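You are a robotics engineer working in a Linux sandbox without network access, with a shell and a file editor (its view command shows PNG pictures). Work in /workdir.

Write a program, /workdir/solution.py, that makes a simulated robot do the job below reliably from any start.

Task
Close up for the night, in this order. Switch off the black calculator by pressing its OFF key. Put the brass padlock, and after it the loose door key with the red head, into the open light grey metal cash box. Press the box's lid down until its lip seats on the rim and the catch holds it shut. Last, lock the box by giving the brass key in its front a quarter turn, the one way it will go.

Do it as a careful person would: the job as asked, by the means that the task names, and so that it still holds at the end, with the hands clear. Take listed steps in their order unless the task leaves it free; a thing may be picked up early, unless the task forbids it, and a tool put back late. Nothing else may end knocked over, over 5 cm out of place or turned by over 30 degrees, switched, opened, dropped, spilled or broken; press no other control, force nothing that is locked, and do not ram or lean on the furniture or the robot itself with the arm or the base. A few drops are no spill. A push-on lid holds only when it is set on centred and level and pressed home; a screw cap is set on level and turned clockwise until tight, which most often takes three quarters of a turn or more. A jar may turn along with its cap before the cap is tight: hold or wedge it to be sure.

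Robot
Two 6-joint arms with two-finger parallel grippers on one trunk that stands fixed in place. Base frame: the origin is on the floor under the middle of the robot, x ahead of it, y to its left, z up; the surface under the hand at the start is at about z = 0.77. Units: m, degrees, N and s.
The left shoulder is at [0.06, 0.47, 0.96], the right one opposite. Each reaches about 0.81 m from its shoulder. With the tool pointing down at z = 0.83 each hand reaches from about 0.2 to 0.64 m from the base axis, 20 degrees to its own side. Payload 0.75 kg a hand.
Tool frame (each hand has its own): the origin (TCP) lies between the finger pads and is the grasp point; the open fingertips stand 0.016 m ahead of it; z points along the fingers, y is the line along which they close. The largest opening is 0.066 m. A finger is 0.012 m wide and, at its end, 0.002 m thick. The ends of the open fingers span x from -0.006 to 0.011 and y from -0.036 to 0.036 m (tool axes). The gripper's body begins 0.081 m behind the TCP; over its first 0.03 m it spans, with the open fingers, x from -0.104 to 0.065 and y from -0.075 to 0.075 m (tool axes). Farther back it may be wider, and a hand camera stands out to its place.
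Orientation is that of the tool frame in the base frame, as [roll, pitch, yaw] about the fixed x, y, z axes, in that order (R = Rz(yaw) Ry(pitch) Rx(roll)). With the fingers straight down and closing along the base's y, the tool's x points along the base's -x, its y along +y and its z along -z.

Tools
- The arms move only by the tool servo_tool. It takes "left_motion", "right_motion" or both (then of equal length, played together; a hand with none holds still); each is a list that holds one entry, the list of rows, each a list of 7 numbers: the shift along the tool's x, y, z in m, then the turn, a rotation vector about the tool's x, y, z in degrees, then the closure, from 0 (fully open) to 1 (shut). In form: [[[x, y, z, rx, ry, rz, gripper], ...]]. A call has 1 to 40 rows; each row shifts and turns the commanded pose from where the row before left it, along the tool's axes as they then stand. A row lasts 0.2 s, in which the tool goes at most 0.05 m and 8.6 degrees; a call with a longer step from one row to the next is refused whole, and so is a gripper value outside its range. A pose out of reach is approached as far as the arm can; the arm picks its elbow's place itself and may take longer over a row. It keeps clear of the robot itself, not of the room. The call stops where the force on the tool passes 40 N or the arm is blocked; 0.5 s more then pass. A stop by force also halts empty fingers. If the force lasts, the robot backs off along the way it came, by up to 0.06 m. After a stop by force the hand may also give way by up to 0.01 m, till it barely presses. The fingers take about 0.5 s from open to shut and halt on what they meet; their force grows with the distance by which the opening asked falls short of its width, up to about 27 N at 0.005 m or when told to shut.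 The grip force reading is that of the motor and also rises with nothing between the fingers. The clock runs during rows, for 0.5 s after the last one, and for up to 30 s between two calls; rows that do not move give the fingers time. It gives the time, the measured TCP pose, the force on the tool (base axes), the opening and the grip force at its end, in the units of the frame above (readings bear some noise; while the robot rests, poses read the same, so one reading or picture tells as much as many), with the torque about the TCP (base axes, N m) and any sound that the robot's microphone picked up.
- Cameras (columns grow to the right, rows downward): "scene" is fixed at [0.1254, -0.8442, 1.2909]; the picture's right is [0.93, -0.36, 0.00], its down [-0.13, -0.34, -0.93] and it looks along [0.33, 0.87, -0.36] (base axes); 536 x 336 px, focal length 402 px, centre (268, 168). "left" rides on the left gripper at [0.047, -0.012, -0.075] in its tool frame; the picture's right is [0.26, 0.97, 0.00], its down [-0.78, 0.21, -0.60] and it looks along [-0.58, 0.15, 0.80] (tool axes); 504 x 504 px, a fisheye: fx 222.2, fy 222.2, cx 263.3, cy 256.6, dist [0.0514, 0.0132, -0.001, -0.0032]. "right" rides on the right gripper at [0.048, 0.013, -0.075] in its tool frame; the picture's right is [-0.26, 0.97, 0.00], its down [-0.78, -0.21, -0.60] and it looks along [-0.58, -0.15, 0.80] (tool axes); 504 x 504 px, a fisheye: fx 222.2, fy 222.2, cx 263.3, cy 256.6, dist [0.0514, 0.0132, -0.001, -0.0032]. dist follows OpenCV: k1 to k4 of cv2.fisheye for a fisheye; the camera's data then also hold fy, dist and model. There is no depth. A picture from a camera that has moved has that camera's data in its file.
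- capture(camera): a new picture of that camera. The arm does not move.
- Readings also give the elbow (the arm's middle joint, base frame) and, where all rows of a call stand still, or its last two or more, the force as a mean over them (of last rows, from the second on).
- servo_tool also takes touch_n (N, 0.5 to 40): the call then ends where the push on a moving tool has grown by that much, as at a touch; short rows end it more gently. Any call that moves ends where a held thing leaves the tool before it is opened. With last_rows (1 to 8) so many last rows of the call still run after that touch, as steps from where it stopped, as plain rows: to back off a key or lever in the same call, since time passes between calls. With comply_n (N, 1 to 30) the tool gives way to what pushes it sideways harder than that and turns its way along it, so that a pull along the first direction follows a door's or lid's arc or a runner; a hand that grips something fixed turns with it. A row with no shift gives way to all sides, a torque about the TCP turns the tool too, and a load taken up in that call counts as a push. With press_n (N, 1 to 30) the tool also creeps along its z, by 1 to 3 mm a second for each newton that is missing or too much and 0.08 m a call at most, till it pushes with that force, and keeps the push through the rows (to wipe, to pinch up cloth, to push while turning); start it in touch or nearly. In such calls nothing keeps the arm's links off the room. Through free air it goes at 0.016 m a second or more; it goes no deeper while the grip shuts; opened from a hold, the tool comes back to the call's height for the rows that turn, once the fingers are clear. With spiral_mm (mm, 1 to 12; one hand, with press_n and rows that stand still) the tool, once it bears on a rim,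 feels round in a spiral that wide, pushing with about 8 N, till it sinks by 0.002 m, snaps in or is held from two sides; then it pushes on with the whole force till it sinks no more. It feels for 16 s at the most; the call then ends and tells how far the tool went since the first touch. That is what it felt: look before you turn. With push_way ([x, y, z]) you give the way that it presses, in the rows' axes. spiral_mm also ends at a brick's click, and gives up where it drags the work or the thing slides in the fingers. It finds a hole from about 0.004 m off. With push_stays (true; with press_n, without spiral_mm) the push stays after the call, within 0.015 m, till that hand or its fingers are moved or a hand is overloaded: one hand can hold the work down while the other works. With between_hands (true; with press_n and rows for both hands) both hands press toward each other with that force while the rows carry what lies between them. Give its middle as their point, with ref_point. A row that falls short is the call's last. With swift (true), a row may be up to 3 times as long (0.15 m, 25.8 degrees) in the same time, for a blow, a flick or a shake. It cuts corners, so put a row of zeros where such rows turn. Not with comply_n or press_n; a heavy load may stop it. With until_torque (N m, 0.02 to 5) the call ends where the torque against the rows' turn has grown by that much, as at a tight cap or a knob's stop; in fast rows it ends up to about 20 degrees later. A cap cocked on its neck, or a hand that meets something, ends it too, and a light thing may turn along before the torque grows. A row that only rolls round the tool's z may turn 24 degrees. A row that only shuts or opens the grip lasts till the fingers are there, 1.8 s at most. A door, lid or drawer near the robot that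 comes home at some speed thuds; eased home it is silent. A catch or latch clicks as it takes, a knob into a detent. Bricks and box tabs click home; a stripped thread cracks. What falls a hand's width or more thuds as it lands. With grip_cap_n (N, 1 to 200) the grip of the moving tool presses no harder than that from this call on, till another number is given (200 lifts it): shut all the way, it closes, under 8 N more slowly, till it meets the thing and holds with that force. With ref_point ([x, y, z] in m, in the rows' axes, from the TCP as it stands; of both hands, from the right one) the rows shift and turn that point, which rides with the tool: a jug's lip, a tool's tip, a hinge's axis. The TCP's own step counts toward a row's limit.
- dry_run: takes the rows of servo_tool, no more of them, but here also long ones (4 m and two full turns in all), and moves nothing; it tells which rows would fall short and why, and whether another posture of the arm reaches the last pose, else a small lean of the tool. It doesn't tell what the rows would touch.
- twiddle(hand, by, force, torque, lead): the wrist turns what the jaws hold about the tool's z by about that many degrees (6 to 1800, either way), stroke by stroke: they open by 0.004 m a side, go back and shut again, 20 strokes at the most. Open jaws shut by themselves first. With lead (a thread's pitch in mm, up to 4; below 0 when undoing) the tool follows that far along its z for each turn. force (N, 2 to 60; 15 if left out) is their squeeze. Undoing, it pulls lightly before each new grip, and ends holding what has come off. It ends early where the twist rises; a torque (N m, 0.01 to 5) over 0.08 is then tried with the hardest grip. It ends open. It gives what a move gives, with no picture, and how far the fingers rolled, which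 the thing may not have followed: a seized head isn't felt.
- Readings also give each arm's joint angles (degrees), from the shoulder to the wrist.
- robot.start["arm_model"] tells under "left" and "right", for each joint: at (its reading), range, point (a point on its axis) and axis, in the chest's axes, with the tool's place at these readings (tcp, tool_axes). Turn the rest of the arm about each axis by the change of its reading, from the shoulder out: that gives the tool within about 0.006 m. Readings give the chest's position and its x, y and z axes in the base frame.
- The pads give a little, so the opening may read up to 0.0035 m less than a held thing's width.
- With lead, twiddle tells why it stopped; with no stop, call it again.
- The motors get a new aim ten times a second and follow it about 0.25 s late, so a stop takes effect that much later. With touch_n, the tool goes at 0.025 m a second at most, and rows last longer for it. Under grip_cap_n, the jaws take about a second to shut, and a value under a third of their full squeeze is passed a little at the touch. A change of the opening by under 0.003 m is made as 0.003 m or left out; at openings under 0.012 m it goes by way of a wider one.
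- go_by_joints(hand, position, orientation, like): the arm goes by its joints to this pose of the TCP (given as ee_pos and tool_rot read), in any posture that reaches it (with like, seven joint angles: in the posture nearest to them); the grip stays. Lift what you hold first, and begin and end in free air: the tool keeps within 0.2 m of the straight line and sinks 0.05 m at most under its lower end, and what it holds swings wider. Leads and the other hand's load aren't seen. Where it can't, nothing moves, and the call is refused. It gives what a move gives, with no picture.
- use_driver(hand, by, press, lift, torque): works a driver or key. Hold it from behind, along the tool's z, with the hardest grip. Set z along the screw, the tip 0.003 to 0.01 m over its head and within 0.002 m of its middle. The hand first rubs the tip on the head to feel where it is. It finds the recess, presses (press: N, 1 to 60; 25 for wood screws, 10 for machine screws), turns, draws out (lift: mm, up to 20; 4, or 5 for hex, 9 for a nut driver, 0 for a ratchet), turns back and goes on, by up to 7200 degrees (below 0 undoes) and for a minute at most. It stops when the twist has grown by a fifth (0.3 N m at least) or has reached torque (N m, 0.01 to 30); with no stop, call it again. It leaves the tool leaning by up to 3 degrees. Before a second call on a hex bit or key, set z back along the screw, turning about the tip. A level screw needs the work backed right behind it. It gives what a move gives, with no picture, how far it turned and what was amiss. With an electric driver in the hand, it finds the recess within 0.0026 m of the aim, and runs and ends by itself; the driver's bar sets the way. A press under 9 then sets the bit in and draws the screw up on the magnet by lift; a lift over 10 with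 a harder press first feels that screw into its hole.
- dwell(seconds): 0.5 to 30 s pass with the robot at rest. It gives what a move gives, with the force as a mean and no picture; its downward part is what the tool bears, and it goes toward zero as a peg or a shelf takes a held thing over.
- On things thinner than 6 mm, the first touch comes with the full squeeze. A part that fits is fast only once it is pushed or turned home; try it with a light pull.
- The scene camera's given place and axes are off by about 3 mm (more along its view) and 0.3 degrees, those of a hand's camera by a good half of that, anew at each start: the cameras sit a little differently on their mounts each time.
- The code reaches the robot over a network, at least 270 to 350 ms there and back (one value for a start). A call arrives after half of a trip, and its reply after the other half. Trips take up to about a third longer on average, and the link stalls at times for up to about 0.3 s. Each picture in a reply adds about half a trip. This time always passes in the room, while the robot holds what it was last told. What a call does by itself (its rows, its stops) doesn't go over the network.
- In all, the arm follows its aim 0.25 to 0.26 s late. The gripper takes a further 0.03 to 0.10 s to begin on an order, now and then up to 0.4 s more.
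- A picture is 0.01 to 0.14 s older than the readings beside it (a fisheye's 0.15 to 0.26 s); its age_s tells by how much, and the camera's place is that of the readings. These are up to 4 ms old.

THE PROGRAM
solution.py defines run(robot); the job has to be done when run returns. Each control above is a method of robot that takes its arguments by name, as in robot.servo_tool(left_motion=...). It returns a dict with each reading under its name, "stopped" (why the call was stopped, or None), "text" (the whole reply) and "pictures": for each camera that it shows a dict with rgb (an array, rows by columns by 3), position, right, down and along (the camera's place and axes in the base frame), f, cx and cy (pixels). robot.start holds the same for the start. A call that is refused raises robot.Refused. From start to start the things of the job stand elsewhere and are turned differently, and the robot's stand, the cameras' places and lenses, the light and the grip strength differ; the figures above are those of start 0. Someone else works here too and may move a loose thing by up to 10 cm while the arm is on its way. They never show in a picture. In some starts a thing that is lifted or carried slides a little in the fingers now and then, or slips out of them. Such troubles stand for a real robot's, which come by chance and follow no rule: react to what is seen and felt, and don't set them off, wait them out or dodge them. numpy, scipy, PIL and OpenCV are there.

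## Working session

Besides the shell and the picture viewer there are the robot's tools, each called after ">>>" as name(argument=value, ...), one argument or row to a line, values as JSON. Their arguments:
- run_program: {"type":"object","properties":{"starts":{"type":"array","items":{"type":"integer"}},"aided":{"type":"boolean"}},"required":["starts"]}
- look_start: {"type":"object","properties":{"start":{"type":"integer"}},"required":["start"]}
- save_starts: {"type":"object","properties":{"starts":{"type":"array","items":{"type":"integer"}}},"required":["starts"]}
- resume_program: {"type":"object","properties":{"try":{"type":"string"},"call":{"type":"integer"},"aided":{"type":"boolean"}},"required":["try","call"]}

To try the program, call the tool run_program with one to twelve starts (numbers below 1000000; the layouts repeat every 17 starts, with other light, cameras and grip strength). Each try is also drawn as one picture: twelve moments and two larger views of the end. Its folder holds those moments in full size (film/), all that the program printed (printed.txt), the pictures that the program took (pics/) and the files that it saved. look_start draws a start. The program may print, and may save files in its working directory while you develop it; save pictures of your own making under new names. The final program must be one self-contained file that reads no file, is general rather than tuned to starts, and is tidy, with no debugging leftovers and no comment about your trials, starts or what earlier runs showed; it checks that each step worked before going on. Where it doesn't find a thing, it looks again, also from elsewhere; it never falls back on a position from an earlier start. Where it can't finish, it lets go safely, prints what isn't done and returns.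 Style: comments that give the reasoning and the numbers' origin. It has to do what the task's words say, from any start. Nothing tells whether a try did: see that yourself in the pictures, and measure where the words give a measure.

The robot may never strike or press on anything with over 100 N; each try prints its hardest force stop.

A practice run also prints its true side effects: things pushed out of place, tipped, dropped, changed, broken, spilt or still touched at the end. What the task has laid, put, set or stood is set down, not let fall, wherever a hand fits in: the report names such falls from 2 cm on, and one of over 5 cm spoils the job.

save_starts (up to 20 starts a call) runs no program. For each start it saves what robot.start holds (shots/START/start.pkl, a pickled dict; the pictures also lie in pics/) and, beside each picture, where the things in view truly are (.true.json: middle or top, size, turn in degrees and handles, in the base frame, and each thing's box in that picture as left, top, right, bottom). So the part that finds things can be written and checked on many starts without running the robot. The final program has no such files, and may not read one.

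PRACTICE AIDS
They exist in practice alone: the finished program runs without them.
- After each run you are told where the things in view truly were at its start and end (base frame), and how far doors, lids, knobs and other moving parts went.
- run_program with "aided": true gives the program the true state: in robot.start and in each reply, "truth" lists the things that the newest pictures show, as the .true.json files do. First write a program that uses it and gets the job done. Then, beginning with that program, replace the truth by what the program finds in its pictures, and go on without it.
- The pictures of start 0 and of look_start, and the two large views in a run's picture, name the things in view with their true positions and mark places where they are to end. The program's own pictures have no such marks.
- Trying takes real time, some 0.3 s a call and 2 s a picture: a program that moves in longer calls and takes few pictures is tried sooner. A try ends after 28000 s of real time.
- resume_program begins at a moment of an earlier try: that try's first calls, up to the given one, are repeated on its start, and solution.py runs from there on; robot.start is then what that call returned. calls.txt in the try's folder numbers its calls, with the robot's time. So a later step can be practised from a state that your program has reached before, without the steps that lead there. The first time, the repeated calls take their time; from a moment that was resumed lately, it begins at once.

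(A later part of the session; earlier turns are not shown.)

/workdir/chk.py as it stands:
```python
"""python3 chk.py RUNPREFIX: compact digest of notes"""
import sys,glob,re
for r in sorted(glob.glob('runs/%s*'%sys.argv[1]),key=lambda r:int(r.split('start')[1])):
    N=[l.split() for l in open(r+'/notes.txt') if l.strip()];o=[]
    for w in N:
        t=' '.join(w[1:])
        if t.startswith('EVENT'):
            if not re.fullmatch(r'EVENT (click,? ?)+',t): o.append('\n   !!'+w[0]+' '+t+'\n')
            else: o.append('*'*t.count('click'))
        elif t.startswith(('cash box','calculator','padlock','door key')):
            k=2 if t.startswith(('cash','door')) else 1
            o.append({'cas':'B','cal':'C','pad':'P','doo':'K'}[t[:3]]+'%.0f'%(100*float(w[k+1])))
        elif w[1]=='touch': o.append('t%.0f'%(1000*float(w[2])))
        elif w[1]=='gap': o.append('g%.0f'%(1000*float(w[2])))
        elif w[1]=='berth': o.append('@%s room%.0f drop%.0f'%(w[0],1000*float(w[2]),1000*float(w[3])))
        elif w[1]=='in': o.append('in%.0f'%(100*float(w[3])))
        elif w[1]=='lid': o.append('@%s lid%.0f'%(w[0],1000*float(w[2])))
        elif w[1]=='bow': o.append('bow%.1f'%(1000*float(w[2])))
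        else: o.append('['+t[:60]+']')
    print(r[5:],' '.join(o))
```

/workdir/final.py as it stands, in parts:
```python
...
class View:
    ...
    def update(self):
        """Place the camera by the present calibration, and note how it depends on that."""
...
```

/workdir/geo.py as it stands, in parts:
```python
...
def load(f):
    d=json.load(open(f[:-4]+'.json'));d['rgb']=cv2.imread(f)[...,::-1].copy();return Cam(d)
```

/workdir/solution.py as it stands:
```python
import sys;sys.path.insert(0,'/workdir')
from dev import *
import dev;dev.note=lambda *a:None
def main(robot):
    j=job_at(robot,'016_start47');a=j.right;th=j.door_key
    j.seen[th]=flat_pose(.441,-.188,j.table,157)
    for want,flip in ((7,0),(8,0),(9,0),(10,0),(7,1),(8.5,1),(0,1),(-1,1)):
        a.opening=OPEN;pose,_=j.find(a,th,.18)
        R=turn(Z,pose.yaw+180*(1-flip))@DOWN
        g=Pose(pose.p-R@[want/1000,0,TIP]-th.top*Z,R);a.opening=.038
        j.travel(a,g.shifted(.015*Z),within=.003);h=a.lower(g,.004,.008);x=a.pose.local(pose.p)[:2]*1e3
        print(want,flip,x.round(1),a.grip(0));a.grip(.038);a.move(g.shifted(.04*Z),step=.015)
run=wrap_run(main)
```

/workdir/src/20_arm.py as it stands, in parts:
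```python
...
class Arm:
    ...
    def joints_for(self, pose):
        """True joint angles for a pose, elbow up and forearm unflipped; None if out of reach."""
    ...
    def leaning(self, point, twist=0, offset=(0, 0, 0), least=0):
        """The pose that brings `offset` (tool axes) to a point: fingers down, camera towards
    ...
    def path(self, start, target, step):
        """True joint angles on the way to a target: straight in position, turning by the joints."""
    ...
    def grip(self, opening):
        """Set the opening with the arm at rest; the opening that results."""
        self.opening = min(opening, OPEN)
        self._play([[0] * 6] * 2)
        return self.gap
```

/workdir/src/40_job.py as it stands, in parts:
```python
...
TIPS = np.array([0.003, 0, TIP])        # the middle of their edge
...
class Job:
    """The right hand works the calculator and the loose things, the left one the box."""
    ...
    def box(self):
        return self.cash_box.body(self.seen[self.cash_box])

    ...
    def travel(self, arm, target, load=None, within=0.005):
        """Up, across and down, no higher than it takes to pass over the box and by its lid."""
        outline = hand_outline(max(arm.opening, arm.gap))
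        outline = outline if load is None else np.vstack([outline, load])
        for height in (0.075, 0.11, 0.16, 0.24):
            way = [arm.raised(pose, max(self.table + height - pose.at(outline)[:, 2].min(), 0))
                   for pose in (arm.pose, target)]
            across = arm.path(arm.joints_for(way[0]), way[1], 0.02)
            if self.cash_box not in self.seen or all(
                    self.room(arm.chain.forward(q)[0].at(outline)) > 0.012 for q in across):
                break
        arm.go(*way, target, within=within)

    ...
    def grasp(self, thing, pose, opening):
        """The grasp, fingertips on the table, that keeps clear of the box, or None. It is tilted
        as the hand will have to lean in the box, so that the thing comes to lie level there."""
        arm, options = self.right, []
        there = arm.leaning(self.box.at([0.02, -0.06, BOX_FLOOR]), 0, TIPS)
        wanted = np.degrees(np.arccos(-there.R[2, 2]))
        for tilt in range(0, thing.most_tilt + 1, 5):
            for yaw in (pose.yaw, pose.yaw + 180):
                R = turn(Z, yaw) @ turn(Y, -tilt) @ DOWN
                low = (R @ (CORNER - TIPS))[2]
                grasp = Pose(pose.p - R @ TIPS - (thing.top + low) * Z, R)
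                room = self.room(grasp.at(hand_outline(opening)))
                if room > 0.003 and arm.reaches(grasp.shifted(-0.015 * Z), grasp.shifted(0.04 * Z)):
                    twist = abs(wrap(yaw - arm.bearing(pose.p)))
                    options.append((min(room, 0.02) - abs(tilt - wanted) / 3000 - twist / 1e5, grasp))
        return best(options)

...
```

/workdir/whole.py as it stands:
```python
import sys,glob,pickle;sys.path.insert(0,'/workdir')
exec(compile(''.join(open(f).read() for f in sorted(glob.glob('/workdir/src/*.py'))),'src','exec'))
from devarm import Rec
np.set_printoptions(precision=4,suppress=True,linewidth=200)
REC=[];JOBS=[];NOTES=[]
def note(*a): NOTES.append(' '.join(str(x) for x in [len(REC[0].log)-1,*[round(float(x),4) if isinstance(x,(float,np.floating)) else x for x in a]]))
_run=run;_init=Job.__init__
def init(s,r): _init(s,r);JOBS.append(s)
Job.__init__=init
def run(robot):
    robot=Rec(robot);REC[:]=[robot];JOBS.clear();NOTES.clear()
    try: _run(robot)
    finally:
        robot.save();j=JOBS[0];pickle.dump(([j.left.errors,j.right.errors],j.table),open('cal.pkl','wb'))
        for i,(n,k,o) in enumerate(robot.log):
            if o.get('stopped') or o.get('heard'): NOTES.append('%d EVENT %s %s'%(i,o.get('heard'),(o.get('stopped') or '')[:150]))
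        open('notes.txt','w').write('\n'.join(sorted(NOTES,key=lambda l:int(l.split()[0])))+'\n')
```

```bash
cd /workdir; python3 - <<'E'
s=open('src/40_job.py').read()
s=s.replace("            across = arm.path(arm.joints_for(way[0]), way[1], 0.02)\n","            *_, risen = arm.path(arm.q + arm.errors[:6], way[0], 1)\n            across = arm.path(risen, way[1], 0.02)\n")
s=s.replace('''                    options.append((min(room, 0.02) - abs(tilt - wanted) / 3000 - twist / 1e5, grasp))
''','''                    worth = min(room, 0.02) - abs(tilt - wanted) / 3000 - twist / 1e5
                    options.append((worth, grasp))
''')
open('src/40_job.py','w').write(s)
E
cat > inject.py <<'E'
exec(open('/workdir/whole.py').read())
import json
_sd=Job.set_down;_run2=run;S={}
def sd(s,place):
    k='key' if s.right.gap<.03 else 'pad'
    if k in S and s.right.holding:
        x,y,h,tw=S.pop(k);a=s.right
        p=a.leaning(s.box.at([x,y,h]),tw,TIPS);s.travel(a,p,s.carried[1]);a.grip(a.gap+.012);a.grip(0)
        note('DROP',[(t['name'],t['centre'],t['yaw'],t['tilt']) for t in REC[0].log[-1][2].get('truth',[]) if t['name']==('door key' if k=='key' else 'padlock')])
    _sd(s,place)
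Job.set_down=sd
def run(robot):
    todo=json.load(open('/workdir/scen.json'));S.clear();S.update(todo.pop(0));json.dump(todo,open('/workdir/scen.json','w'))
    _run2(robot)
E
cat > scen.json <<'E'
[{"pad":[-0.04,-0.165,0.08,-50],"key":[-0.03,-0.145,0.08,-50]},
 {"pad":[0.0,-0.06,0.09,0],"key":[-0.03,-0.09,0.08,0]},
 {"pad":[-0.03,-0.127,0.085,0],"key":[-0.03,-0.124,0.08,-50]},
 {"pad":[-0.125,-0.08,0.08,30],"key":[0.09,-0.18,0.08,-60]}]
E
cp inject.py solution.py
```

```text
(no output)
```

>>> run_program(
  starts=[53,55,57,52],
  aided=true,
)

```text
start 53: the program ran to its end; ended at 560 s after 295 calls; force stops 0; side effects: padlock tipped; picture: runs/020_start53/film.png
truly, at the start (base frame, m): padlock middle [0.346, -0.103, 0.779], turned 119.0 degrees; cash box top [0.5, 0.07, 0.775], turned -90.0 degrees; door key middle [0.481, -0.135, 0.772], turned -155.0 degrees; cash box lid middle [0.63, 0.071, 0.905], turned to 105.0 degrees (shut 0.0, open 105.0); cash box key middle [0.393, 0.07, 0.804], turned to 90.0 degrees (shut 0.0, open 90.0); cash box middle [0.5, 0.07, 0.798], turned -90.0 degrees
truly, at the end (base frame, m): off key middle [0.665, -0.182, 0.787], slid to -0.0 (shut 0.0, open 0.002); cash box lid middle [0.504, 0.062, 0.848], turned to -0.0 degrees (shut 0.0, open 105.0); cash box key middle [0.399, 0.069, 0.804], turned to -0.0 degrees (shut 0.0, open 90.0); lace mat middle [0.373, -0.193, 0.771], turned -89.0 degrees; fibre tag middle [0.61, 0.31, 0.771], turned -82.0 degrees; fibre tag middle [0.61, 0.23, 0.771], turned -90.0 degrees; cash box middle [0.506, 0.062, 0.798], turned -94.0 degrees
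truly, parts that move: cash box lid turns from 0 (shut) to 105 (open) degrees: 105 at the start, -0 to 105 on the way, -0 at the end; cash box key turns from 0 (shut) to 90 (open) degrees: 90 at the start, -0 to 90 on the way, -0 at the end; off key slides from 0 (shut) to 2 (open) mm: -0 at the start, -0 to 1.2 on the way, -0 at the end; clear key slides from 0 (shut) to 2 (open) mm: -0 at the start, -0 to -0 on the way, -0 at the end; equals key slides from 0 (shut) to 2 (open) mm: -0 at the start, -0 to -0 on the way, -0 at the end; minus key slides from 0 (shut) to 2 (open) mm: -0 at the start, -0 to -0 on the way, -0 at the end; plus key slides from 0 (shut) to 2 (open) mm: -0 at the start, -0 to -0 on the way, -0 at the end; divide key slides from 0 (shut) to 2 (open) mm: -0 at the start, -0 to -0 on the way, -0 at the end
The calculator is off; the padlock and the door key are locked in the cash box.

start 55: the program ran to its end; ended at 403 s after 167 calls; force stops 0; side effects: padlock was dropped, not set down; padlock was let fall 6 cm into its place; picture: runs/020_start55/film.png
truly, at the start (base frame, m): off key middle [0.665, -0.233, 0.787], slid to -0.0 (shut 0.0, open 0.002); padlock middle [0.34, -0.1, 0.779], turned -151.0 degrees; cash box top [0.5, 0.02, 0.775], turned -90.0 degrees; door key middle [0.465, -0.18, 0.772], turned 5.0 degrees; cash box lid middle [0.63, 0.021, 0.905], turned to 105.0 degrees (shut 0.0, open 105.0); cash box key middle [0.393, 0.02, 0.804], turned to 90.0 degrees (shut 0.0, open 90.0); cash box middle [0.5, 0.02, 0.798], turned -90.0 degrees
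truly, at the end (base frame, m): off key middle [0.664, -0.233, 0.787], slid to -0.0 (shut 0.0, open 0.002); padlock middle [0.375, -0.043, 0.779], turned -9.0 degrees; cash box top [0.5, 0.02, 0.775], turned -90.0 degrees; door key middle [0.47, -0.179, 0.772], turned 5.0 degrees; cash box lid middle [0.63, 0.021, 0.905], turned to 105.0 degrees (shut 0.0, open 105.0); cash box key middle [0.393, 0.02, 0.804], turned to 90.0 degrees (shut 0.0, open 90.0); lace mat middle [0.376, -0.238, 0.771], turned -89.0 degrees; tape roll middle [0.58, 0.53, 0.794], turned -90.0 degrees; fibre tag middle [0.61, 0.34, 0.771], turned -74.0 degrees; fibre tag middle [0.61, 0.26, 0.771], turned -82.0 degrees; fibre tag middle [0.61, 0.18, 0.771], turned -90.0 degrees; divide key middle [0.661, -0.212, 0.787], slid to -0.0 (shut 0.0, open 0.002); minus key middle [0.658, -0.191, 0.787], slid to -0.0 (shut 0.0, open 0.002)
truly, parts that move: off key slides from 0 (shut) to 2 (open) mm: -0 at the start, -0 to 1.2 on the way, -0 at the end; cash box lid turns from 0 (shut) to 105 (open) degrees: 105 at the start, 105 to 105 on the way, 105 at the end; cash box key turns from 0 (shut) to 90 (open) degrees: 90 at the start, 90 to 90 on the way, 90 at the end; clear key slides from 0 (shut) to 2 (open) mm: -0 at the start, -0 to -0 on the way, -0 at the end; minus key slides from 0 (shut) to 2 (open) mm: -0 at the start, -0 to -0 on the way, -0 at the end; equals key slides from 0 (shut) to 2 (open) mm: -0 at the start, -0 to -0 on the way, -0 at the end; divide key slides from 0 (shut) to 2 (open) mm: -0 at the start, -0 to -0 on the way, -0 at the end; plus key slides from 0 (shut) to 2 (open) mm: -0 at the start, -0 to -0 on the way, -0 at the end
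Stopped, as the cash box is not to be found. Not done: putting the padlock in, putting the door key in, shutting the lid, locking the box.

start 57: the program ran to its end; ended at 312 s after 151 calls; force stops 0; side effects: padlock was dropped, not set down; key was dropped, not set down; padlock was let fall 8 cm into its place; door key was let fall 6 cm into its place; picture: runs/020_start57/film.png
truly, at the start (base frame, m): off key middle [0.665, -0.283, 0.787], slid to -0.0 (shut 0.0, open 0.002); padlock middle [0.435, -0.331, 0.779], turned -137.0 degrees; cash box top [0.5, -0.03, 0.775], turned -90.0 degrees; door key middle [0.479, -0.244, 0.772], turned -27.0 degrees; cash box lid middle [0.63, -0.029, 0.905], turned to 105.0 degrees (shut 0.0, open 105.0); cash box key middle [0.393, -0.03, 0.804], turned to 90.0 degrees (shut 0.0, open 90.0); lace mat middle [0.37, -0.29, 0.771], turned -89.0 degrees; cash box middle [0.5, -0.03, 0.798], turned -90.0 degrees
truly, at the end (base frame, m): off key middle [0.664, -0.283, 0.787], slid to -0.0 (shut 0.0, open 0.002); cash box lid middle [0.501, -0.039, 0.848], turned to -0.0 degrees (shut 0.0, open 105.0); cash box key middle [0.396, -0.027, 0.804], turned to 0.0 degrees (shut 0.0, open 90.0); lace mat middle [0.374, -0.285, 0.771], turned -88.0 degrees; tape roll middle [0.58, 0.48, 0.794], turned -90.0 degrees; fibre tag middle [0.61, 0.29, 0.771], turned -74.0 degrees; fibre tag middle [0.61, 0.21, 0.771], turned -82.0 degrees; divide key middle [0.661, -0.262, 0.787], slid to -0.0 (shut 0.0, open 0.002); tape roll middle [0.59, 0.6, 0.794], turned -90.0 degrees; minus key middle [0.657, -0.242, 0.787], slid to -0.0 (shut 0.0, open 0.002); clear key middle [0.654, -0.221, 0.787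], slid to -0.0 (shut 0.0, open 0.002); lace mat middle [0.665, -0.265, 0.771], turned -89.0 degrees; percent key middle [0.685, -0.28, 0.787], slid to -0.0 (shut 0.0, open 0.002); cash box middle [0.503, -0.04, 0.798], turned -97.0 degrees; times key middle [0.682, -0.259, 0.787], slid to -0.0 (shut 0.0, open 0.002)
truly, parts that move: off key slides from 0 (shut) to 2 (open) mm: -0 at the start, -0 to 1.4 on the way, -0 at the end; cash box lid turns from 0 (shut) to 105 (open) degrees: 105 at the start, -0 to 105 on the way, -0 at the end; cash box key turns from 0 (shut) to 90 (open) degrees: 90 at the start, -0 to 90 on the way, 0 at the end; clear key slides from 0 (shut) to 2 (open) mm: -0 at the start, -0 to -0 on the way, -0 at the end; equals key slides from 0 (shut) to 2 (open) mm: -0 at the start, -0 to -0 on the way, -0 at the end; minus key slides from 0 (shut) to 2 (open) mm: -0 at the start, -0 to -0 on the way, -0 at the end; divide key slides from 0 (shut) to 2 (open) mm: -0 at the start, -0 to -0 on the way, -0 at the end; plus key slides from 0 (shut) to 2 (open) mm: -0 at the start, -0 to -0 on the way, -0 at the end
The calculator is off; the padlock and the door key are locked in the cash box.

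start 52: the program ran to its end; ended at 528 s after 276 calls; force stops 0; side effects: none; picture: runs/020_start52/film.png
truly, at the start (base frame, m): padlock middle [0.351, -0.185, 0.779], turned 21.0 degrees; cash box top [0.5, 0.12, 0.775], turned -90.0 degrees; door key middle [0.452, -0.098, 0.772], turned -95.0 degrees; cash box lid middle [0.63, 0.121, 0.905], turned to 105.0 degrees (shut 0.0, open 105.0); cash box key middle [0.393, 0.12, 0.804], turned to 90.0 degrees (shut 0.0, open 90.0); cash box middle [0.5, 0.12, 0.798], turned -90.0 degrees
truly, at the end (base frame, m): off key middle [0.665, -0.133, 0.787], slid to -0.0 (shut 0.0, open 0.002); cash box lid middle [0.502, 0.12, 0.848], turned to -0.0 degrees (shut 0.0, open 105.0); cash box key middle [0.397, 0.121, 0.804], turned to -0.0 degrees (shut 0.0, open 90.0); lace mat middle [0.385, -0.131, 0.771], turned -89.0 degrees; fibre tag middle [0.61, 0.36, 0.771], turned -82.0 degrees; cash box middle [0.504, 0.12, 0.798], turned -91.0 degrees; fibre tag middle [0.61, 0.28, 0.771], turned -90.0 degrees; fibre tag middle [0.61, 0.44, 0.771], turned -74.0 degrees
truly, parts that move: cash box lid turns from 0 (shut) to 105 (open) degrees: 105 at the start, -0 to 105 on the way, -0 at the end; cash box key turns from 0 (shut) to 90 (open) degrees: 90 at the start, -0 to 90 on the way, -0 at the end; off key slides from 0 (shut) to 2 (open) mm: -0 at the start, -0 to 2 on the way, -0 at the end; clear key slides from 0 (shut) to 2 (open) mm: -0 at the start, -0 to -0 on the way, -0 at the end; minus key slides from 0 (shut) to 2 (open) mm: -0 at the start, -0 to -0 on the way, -0 at the end; equals key slides from 0 (shut) to 2 (open) mm: -0 at the start, -0 to -0 on the way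, -0 at the end; plus key slides from 0 (shut) to 2 (open) mm: -0 at the start, -0 to -0 on the way, -0 at the end; divide key slides from 0 (shut) to 2 (open) mm: -0 at the start, -0 to -0 on the way, -0 at the end
The calculator is off; the padlock and the door key are locked in the cash box.
```

```bash
cd /workdir; sed -i 's/t\[:60\]/t[:75]/' chk.py; python3 chk.py 020; cat scen.json
```

```text
020_start52 B91 C74 C77 C73 * * C78 B91 P93 P94 P90 t3 g40 @71 room6 drop7 [DROP [('padlock', [0.487, -0.052, 0.779], -93.0, 0)]] g0 in74 in88 B91 P93 [drag [ 0.4759 -0.0401 0.786 ] [ 0.0727 0.0751 -0.9945]] B91 P93 P82 t2 g40 @120 room6 drop6 g40 t-2 in89 B91 K93 K98 K95 t-3 g22 @159 room10 drop14 [DROP [('door key', [0.49, -0.055, 0.772], 133.0, 0)]] g0 in80 B90 K95 [drag [ 0.4995 -0.0515 0.7734] [ 0.1008 0.096 -0.9903]] B87 K94 K92 t-3 g22 @209 room10 drop13 g22 t-10 in88 B90 * B92 @258 lid-4 B92 bow22.3 bow3.4
020_start53 B89 C78 C77 C75 ** C78 B92 P91 P94 P93 t2 g39 @68 room14 drop5 [DROP [('padlock', [0.468, -0.097, 0.78], -100.0, 177)]] g0 in65 in90 B92 P94 [drag [ 0.4902 -0.1108 0.7877] [ 0. 0. -1.]] B91 P94 P91 t2 g40 @118 room16 drop5 g40 t-2 in91 B91 K95 K97 K97 K98 t-1 g22 @158 room14 drop10 [DROP [('door key', [0.453, -0.065, 0.772], -180.0, 180)]] g0 in73 in72 in25 B92 K90 K89 t3 g4 B91 K95 [drag [ 0.4719 -0.0933 0.7754] [ 0.191 0.1746 -0.9659]] B92 K96 K98 t-1 g22 @228 room15 drop11 g22 t-6 in91 B90 * B90 @278 lid-3 B91 bow21.4 bow2.8
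020_start55 B87 C81 C81 C79 * C82 B90 P93 P93 P92 t0 g39 @69 room22 drop2 [DROP [('padlock', [0.375, -0.043, 0.779], -9.0, 0)]] g0 in64 in91 B79 B79 B80 B89 B79 B79 B80 B89 B79 B79 B80 B86 B79 B79 B79
020_start57 B90 C82 C83 C81 * ** C84 B89 P94 P94 P93 t3 g39 @68 room15 drop1 [DROP [('padlock', [0.503, -0.082, 0.783], -49.0, 1)]] g0 in92 B89 K95 K98 K96 t0 g22 @97 room17 drop4 [DROP [('door key', [0.472, -0.117, 0.786], 42.0, 21)]] g0 in83 B88 * B88 @134 lid-2 B89 bow21.8 bow2.7
[]
```

```bash
cd /workdir && ls && wc -l src/* && cat src/10_core.py
```

```text
__pycache__
build.py
cal0.pkl
chk.py
dev.py
devarm.py
final.py
fric.py
geo.py
inject.py
kin.py
mont.py
moved.py
off.py
pics
reg.py
runs
scen.json
shots
solution.py
src
start0
t_berth.py
t_f.py
t_fr.py
t_kg.py
t_lock.py
t_pad.py
t_st.py
tk.py
tr.py
v
whole.py
  325 src/10_core.py
  209 src/20_arm.py
  208 src/30_things.py
   43 src/35_room.py
  430 src/40_job.py
 1215 total
import re

import cv2
import numpy as np

TABLE_Z = 0.77          # given height of the table; the calibration refines it
JOINTS = [0, 1, 3, 4, 5, 6]     # the third of the seven joint readings is a dummy
WRIST = 0.20            # wrist centre to TCP, from the arm model
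TIP = 0.016             # the fingertips stand this far ahead of the TCP
OPEN = 0.066            # largest opening
DOWN = np.diag([-1.0, 1.0, -1.0])   # fingers down, closing along the base's y
X, Y, Z = np.eye(3)


class Failed(Exception):
    """A step could not be done; the text says why."""


# ------------------------------------------------------------------ geometry

def rot(vector):
    """Rotation matrix of a rotation vector in radians."""
    return cv2.Rodrigues(np.asarray(vector, float))[0]


def rotvec(matrix):
    """Rotation vector in radians; unlike cv2.Rodrigues, exact for tiny turns too."""
    v = 0.5 * np.array([matrix[2, 1] - matrix[1, 2], matrix[0, 2] - matrix[2, 0],
                        matrix[1, 0] - matrix[0, 1]])
    sine, cosine = np.linalg.norm(v), 0.5 * (np.trace(matrix) - 1)
    if cosine < -0.99:
        return cv2.Rodrigues(matrix)[0].ravel()
    return v * (np.arctan2(sine, cosine) / sine if sine > 1e-9 else 1.0)


def turn(axis, degrees):
    return rot(np.radians(degrees) * np.asarray(axis, float))


def unit(v):
    return v / np.linalg.norm(v, axis=-1, keepdims=True)


def heading(v):
    return float(np.degrees(np.arctan2(v[1], v[0])))


def wrap(degrees):
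    return (degrees + 180.0) % 360.0 - 180.0


def square_up(matrix):
    """The rotation nearest to a matrix of rounded axes."""
    u, _, v = np.linalg.svd(np.asarray(matrix, float))
    return u @ v


class Pose:
    """A frame: origin p and axes R (columns)."""

    def __init__(self, p, R):
        self.p, self.R = np.asarray(p, float), np.asarray(R, float)

    def __matmul__(self, other):
        return Pose(self.at(other.p), self.R @ other.R)

    def inverse(self):
        return Pose(-self.p @ self.R, self.R.T)

    def at(self, local):
        return self.p + np.asarray(local, float) @ self.R.T

    def local(self, point):
        return (np.asarray(point, float) - self.p) @ self.R

    def shifted(self, by):
        return Pose(self.p + by, self.R)

    @property
    def yaw(self):
        return heading(self.R[:, 0])


def flat_pose(x, y, z, yaw):
    return Pose([x, y, z], turn(Z, yaw))


class Chain:
    """Kinematics of one arm from the robot's arm model; joint angles in radians."""

    def __init__(self, model, chest):
        self.zero = np.radians(model["at"])[JOINTS]
        self.limits = np.radians(model["range"])[JOINTS]
        self.points = chest.at(np.array(model["point"])[JOINTS])
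        self.axes = unit(np.array(model["axis"])[JOINTS] @ chest.R.T)
        self.tool = chest @ Pose(model["tcp"], square_up(np.transpose(model["tool_axes"])))
        self.shoulder = self.points[1]

    def forward(self, q):
        """The tool's pose, and each joint's axis and a point on it."""
        moved, axes, points = Pose(np.zeros(3), np.eye(3)), [], []
        for axis, point, angle in zip(self.axes, self.points, q - self.zero):
            axes.append(moved.R @ axis)
            points.append(moved.at(point))
            R = rot(axis * angle)
            moved = moved @ Pose(point - R @ point, R)
        return moved @ self.tool, np.array(axes), np.array(points)

    def inverse(self, pose, q):
        """Joint angles near q that give the pose, or None."""
        for _ in range(40):
            tool, axes, points = self.forward(q)
            error = np.r_[pose.p - tool.p, rotvec(pose.R @ tool.R.T)]
            if np.abs(error).max() < 1e-5:
                return q
            J = np.vstack([np.cross(axes, tool.p - points).T, axes.T])
            step = np.linalg.solve(J.T @ J + 1e-6 * np.eye(6), J.T @ error)
            q = q + step * min(1.0, 0.3 / np.abs(step).max())
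        return None


# ------------------------------------------------------------------- cameras

class View:
    """A hand camera's picture. Its pose follows the arm's calibration."""

    def __init__(self, picture, arm):
        self.rgb, self.arm, self.q = np.asarray(picture["rgb"]), arm, arm.q.copy()
        self.f = np.array([picture["f"], picture.get("fy", picture["f"])])
        self.centre = np.array([picture["cx"], picture["cy"]])
        self.dist = np.asarray(picture["dist"], float)
        axes = square_up(np.transpose([picture["right"], picture["down"], picture["along"]]))
        read = Pose(picture["position"], axes)
        self.on_tool = arm.chain.forward(self.q)[0].inverse() @ read
        self.pose = read
        self.free = self._not_gripper(arm.read, arm.gap)
        self.update()

    def update(self):
        """Place the camera by the present calibration, and note how it depends on that."""
        tool, axes, points = self.arm.chain.forward(self.q + self.arm.errors[:6])
        mount = self.arm.errors[6:]
        self.pose = tool @ Pose(self.on_tool.p + mount[:3], rot(mount[3:]) @ self.on_tool.R)
        self.sensitivity = np.zeros((6, 12))
        self.sensitivity[:, :6] = np.vstack([np.cross(axes, self.pose.p - points).T, axes.T])
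        self.sensitivity[:3, 6:9] = self.sensitivity[3:, 9:] = tool.R

    def _stretch(self, angle):
        a2, k = np.minimum(angle, 1.5) ** 2, self.dist
        return 1 + a2 * (k[0] + a2 * (k[1] + a2 * (k[2] + a2 * k[3])))

    def project(self, points):
        c = self.pose.local(points)
        r = np.hypot(c[..., 0], c[..., 1]) + 1e-12
        angle = np.arctan2(r, c[..., 2])
        return c[..., :2] * (angle * self._stretch(angle) / r)[..., None] * self.f + self.centre

    def _not_gripper(self, tool, gap):
        """Mask of the pixels that show the room: inside the lens's circle, off the hand."""
        free = np.zeros(self.rgb.shape[:2], np.uint8)
        cv2.circle(free, tuple(int(c) for c in self.centre), int(1.18 * self.f[0]), 255, -1)
        # A finger's hull in tool axes, traced from its outline: (x range, y range, z).
        sections = [((-0.008, 0.009), (-0.002, 0.005), 0.019),
                    ((-0.012, 0.017), (-0.002, 0.040), -0.040),
                    ((-0.018, 0.020), (-0.003, 0.040), -0.082)]
        share = np.linspace(0, 1, 6)[:, None, None, None]
        for side in (-1, 1):
            hull = np.array([[x, side * (gap / 2 + y), z]
                             for xs, ys, z in sections for x in xs for y in ys])
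            dense = (hull[:, None] * share + hull[None] * (1 - share)).reshape(-1, 3)
            outline = cv2.convexHull(self.project(tool.at(dense)).astype(np.int32))
            cv2.fillConvexPoly(free, outline, 0)
        body = self.project(tool.at([[-0.035, y, -0.058] for y in np.linspace(-0.2, 0.2, 41)]))
        body = np.vstack([body[np.argsort(body[:, 0])], [[900, 900], [-400, 900]]])
        cv2.fillPoly(free, [body.astype(np.int32)], 0)
        return free

    def pixel_size(self, points):
        """The length that a pixel covers on a level face at these points."""
        rays = self.pose.p - points
        return (rays ** 2).sum(-1) / np.maximum(rays[..., 2], 1e-3) / self.f[0]

    def sample(self, points, image=None):
        """The picture's values at a 2-D array of 3-D points, and where they can be seen."""
        uv = self.project(points).astype(np.float32)
        image = self.rgb if image is None else image
        values = cv2.remap(image, uv[..., 0], uv[..., 1], cv2.INTER_LINEAR)
        seen = cv2.remap(self.free, uv[..., 0], uv[..., 1], cv2.INTER_NEAREST) > 0
        return values.astype(np.float32), seen


class Grid:
    """A raster on a plane: rows run along the frame's x, columns along its y."""

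    def __init__(self, frame, x_range, y_range, step):
        self.frame, self.step = frame, step
        self.xs = np.arange(x_range[0], x_range[1] + step / 2, step)
        self.ys = np.arange(y_range[0], y_range[1] + step / 2, step)
        self.x, self.y = np.meshgrid(self.xs, self.ys, indexing="ij")
        self.points = frame.at(np.dstack([self.x, self.y, 0 * self.x]))

    def point(self, row, column):
        x, y = self.xs[0] + row * self.step, self.ys[0] + column * self.step
        return self.frame.at(np.stack([x, y, 0 * x], -1))


def table_grid(z, step):
    """All of the table that the arms can work on."""
    return Grid(flat_pose(0, 0, z, 0), (0.2, 0.86), (-0.6, 0.4), step)


def blur(image, sigma):
    return cv2.GaussianBlur(np.asarray(image, np.float32), (0, 0), sigma)


# --------------------------------------------------------------- calibration

class Calibration:
    """Finds each arm's joint offsets and camera mount, and the table's height.

    The readings are degrees off, but nearly all of that is a fixed offset per joint. Patches
    of the table's pattern are matched between pictures, and the offsets are those that bring
    each patch's rays to one point of the table.
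    """

    # Expected size of the errors: six joints, then the mount's shift (m) and turn.
    SPREAD = np.r_[np.radians([1.5, 0.5, 0.7, 4, 3, 3]), [0.001, 0.001, 0.002],
                   np.radians([0.15] * 3)]
    PATCH = 14          # half a patch's side in mm: large enough to be unique in lace

    def __init__(self, arms):
        self.arms, self.z = arms, TABLE_Z
        self.views, self.ties = [], []

    def _pattern(self, view, grid):
        """The table as seen from above, shading removed, where the picture is sharp enough."""
        grey, seen = view.sample(grid.points, cv2.cvtColor(view.rgb, cv2.COLOR_RGB2GRAY))
        seen &= view.pixel_size(grid.points) < 0.0035
        grey = np.log(grey + 10)
        return (blur(grey, 1.2) - blur(grey, 6)) * seen, seen

    def _match(self, first, second, reach):
        """Rows and columns of the same patches in two patterns, at most `reach` mm apart."""
        h = self.PATCH
        both = cv2.erode((first[1] & second[1]).astype(np.uint8),
                         np.ones((2 * h + 1, 2 * h + 1), np.uint8), borderValue=0)
        corners = cv2.goodFeaturesToTrack(first[0], 120, 0.05, 16, mask=both, blockSize=15)
        padded, pairs = np.pad(second[0], reach + h), []
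        for c, r in [] if corners is None else corners[:, 0].astype(int):
            s = cv2.matchTemplate(padded[r:r + 2 * (reach + h) + 1, c:c + 2 * (reach + h) + 1],
                                  first[0][r - h:r + h + 1, c - h:c + h + 1], cv2.TM_CCOEFF_NORMED)
            _, best, _, (j, i) = cv2.minMaxLoc(s)
            if best > 0.6 and 0 < i < 2 * reach and 0 < j < 2 * reach:
                pairs.append([r, c, r + i - reach + peak(s[i - 1:i + 2, j]),
                              c + j - reach + peak(s[i, j - 1:j + 2])])
        if len(pairs) < 12:
            return None
        pairs = np.array(pairs)
        # Lace repeats itself, and not all is flat: keep the patches that moved together.
        _, agree = cv2.estimateAffine2D(pairs[:, :2].copy(), pairs[:, 2:].copy(),
                                        ransacReprojThreshold=3)
        return pairs[agree[:, 0] > 0] if agree.sum() >= 12 else None

    def _tie(self, view, others, patterns, grid, reach):
        """Tie a view to the two others that share most of the table's pattern with it."""
        own = patterns[view]
        for other in sorted(others, key=lambda v: -np.abs(own[0][patterns[v][1]]).sum())[:2]:
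            pairs = self._match(own, patterns[other], reach)
            if pairs is not None:
                self.ties.append((view, view.pose.local(grid.point(pairs[:, 0], pairs[:, 1])),
                                  other, other.pose.local(grid.point(pairs[:, 2], pairs[:, 3]))))

    def _landing(self, view, rays):
        """Where rays meet the table, and the derivative of that by the 25 unknowns."""
        d = rays @ view.pose.R.T
        d = d * ((self.z - view.pose.p[2]) / d[:, 2:])
        by_shift = np.concatenate([np.tile(np.eye(2), (len(d), 1, 1)),
                                   (-d[:, :2] / d[:, 2:])[..., None]], 2)
        by_turn = by_shift @ np.stack([np.cross(axis, d) for axis in np.eye(3)], 2)
        J, first = np.zeros((len(d), 2, 25)), 12 * self.arms.index(view.arm)
        J[..., first:first + 12] = np.concatenate([by_shift, by_turn], 2) @ view.sensitivity
        J[..., 24] = -by_shift[..., 2]
        return (view.pose.p + d)[:, :2], J

    def _solve(self):
        """Robust Gauss-Newton, trusting far-off patches less from round to round."""
        prior = 1 / np.r_[self.SPREAD, self.SPREAD, 0.005] ** 2
        misses = [np.zeros(0)]
        for tolerance in (0.03, 0.03, 0.01, 0.005, 0.002, 0.001, 0.001, 0.001):
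            state = np.r_[self.arms[0].errors, self.arms[1].errors, self.z - TABLE_Z]
            H, g, misses = np.diag(prior), prior * state, [np.zeros(0)]
            for a, rays_a, b, rays_b in self.ties:
                (pa, Ja), (pb, Jb) = self._landing(a, rays_a), self._landing(b, rays_b)
                miss = np.linalg.norm(pa - pb, axis=1)
                # A pair's patches share their errors: it counts as ten readings of 0.4 mm.
                weight = 10 / len(miss) / 0.0004 ** 2 / (1 + (miss / tolerance) ** 2) ** 2
                H += np.einsum("n,nab,nac->bc", weight, Ja - Jb, Ja - Jb)
                g += np.einsum("n,nab,na->b", weight, Ja - Jb, pa - pb)
                misses.append(miss)
            state -= np.linalg.solve(H, g)
            self.arms[0].errors, self.arms[1].errors = state[:12], state[12:24]
            self.z = TABLE_Z + state[24]
            for view in self.views:
                view.update()
        return np.concatenate(misses)

    def fit(self, views):
        """Calibrate with these further views; True if each arm's views then agree."""
        self.views += views
        for reach in (50, 8):       # 6 degrees at 0.4 m are 42 mm; then again, straightened
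            grid = table_grid(self.z, 0.001)
            patterns = {view: self._pattern(view, grid) for view in self.views}
            self.ties = []
            for view in self.views:
                self._tie(view, [v for v in self.views if v is not view], patterns, grid, reach)
            misses = self._solve()
        tied = [{v for tie in self.ties for v in tie[::2] if v.arm is arm} for arm in self.arms]
        return min(map(len, tied)) >= 3 and np.median(misses) < 0.001


def peak(three):
    """Offset of the top of the parabola through three samples from the middle one."""
    return 0.5 * (three[2] - three[0]) / (2 * three[1] - three[0] - three[2] + 1e-9)
```

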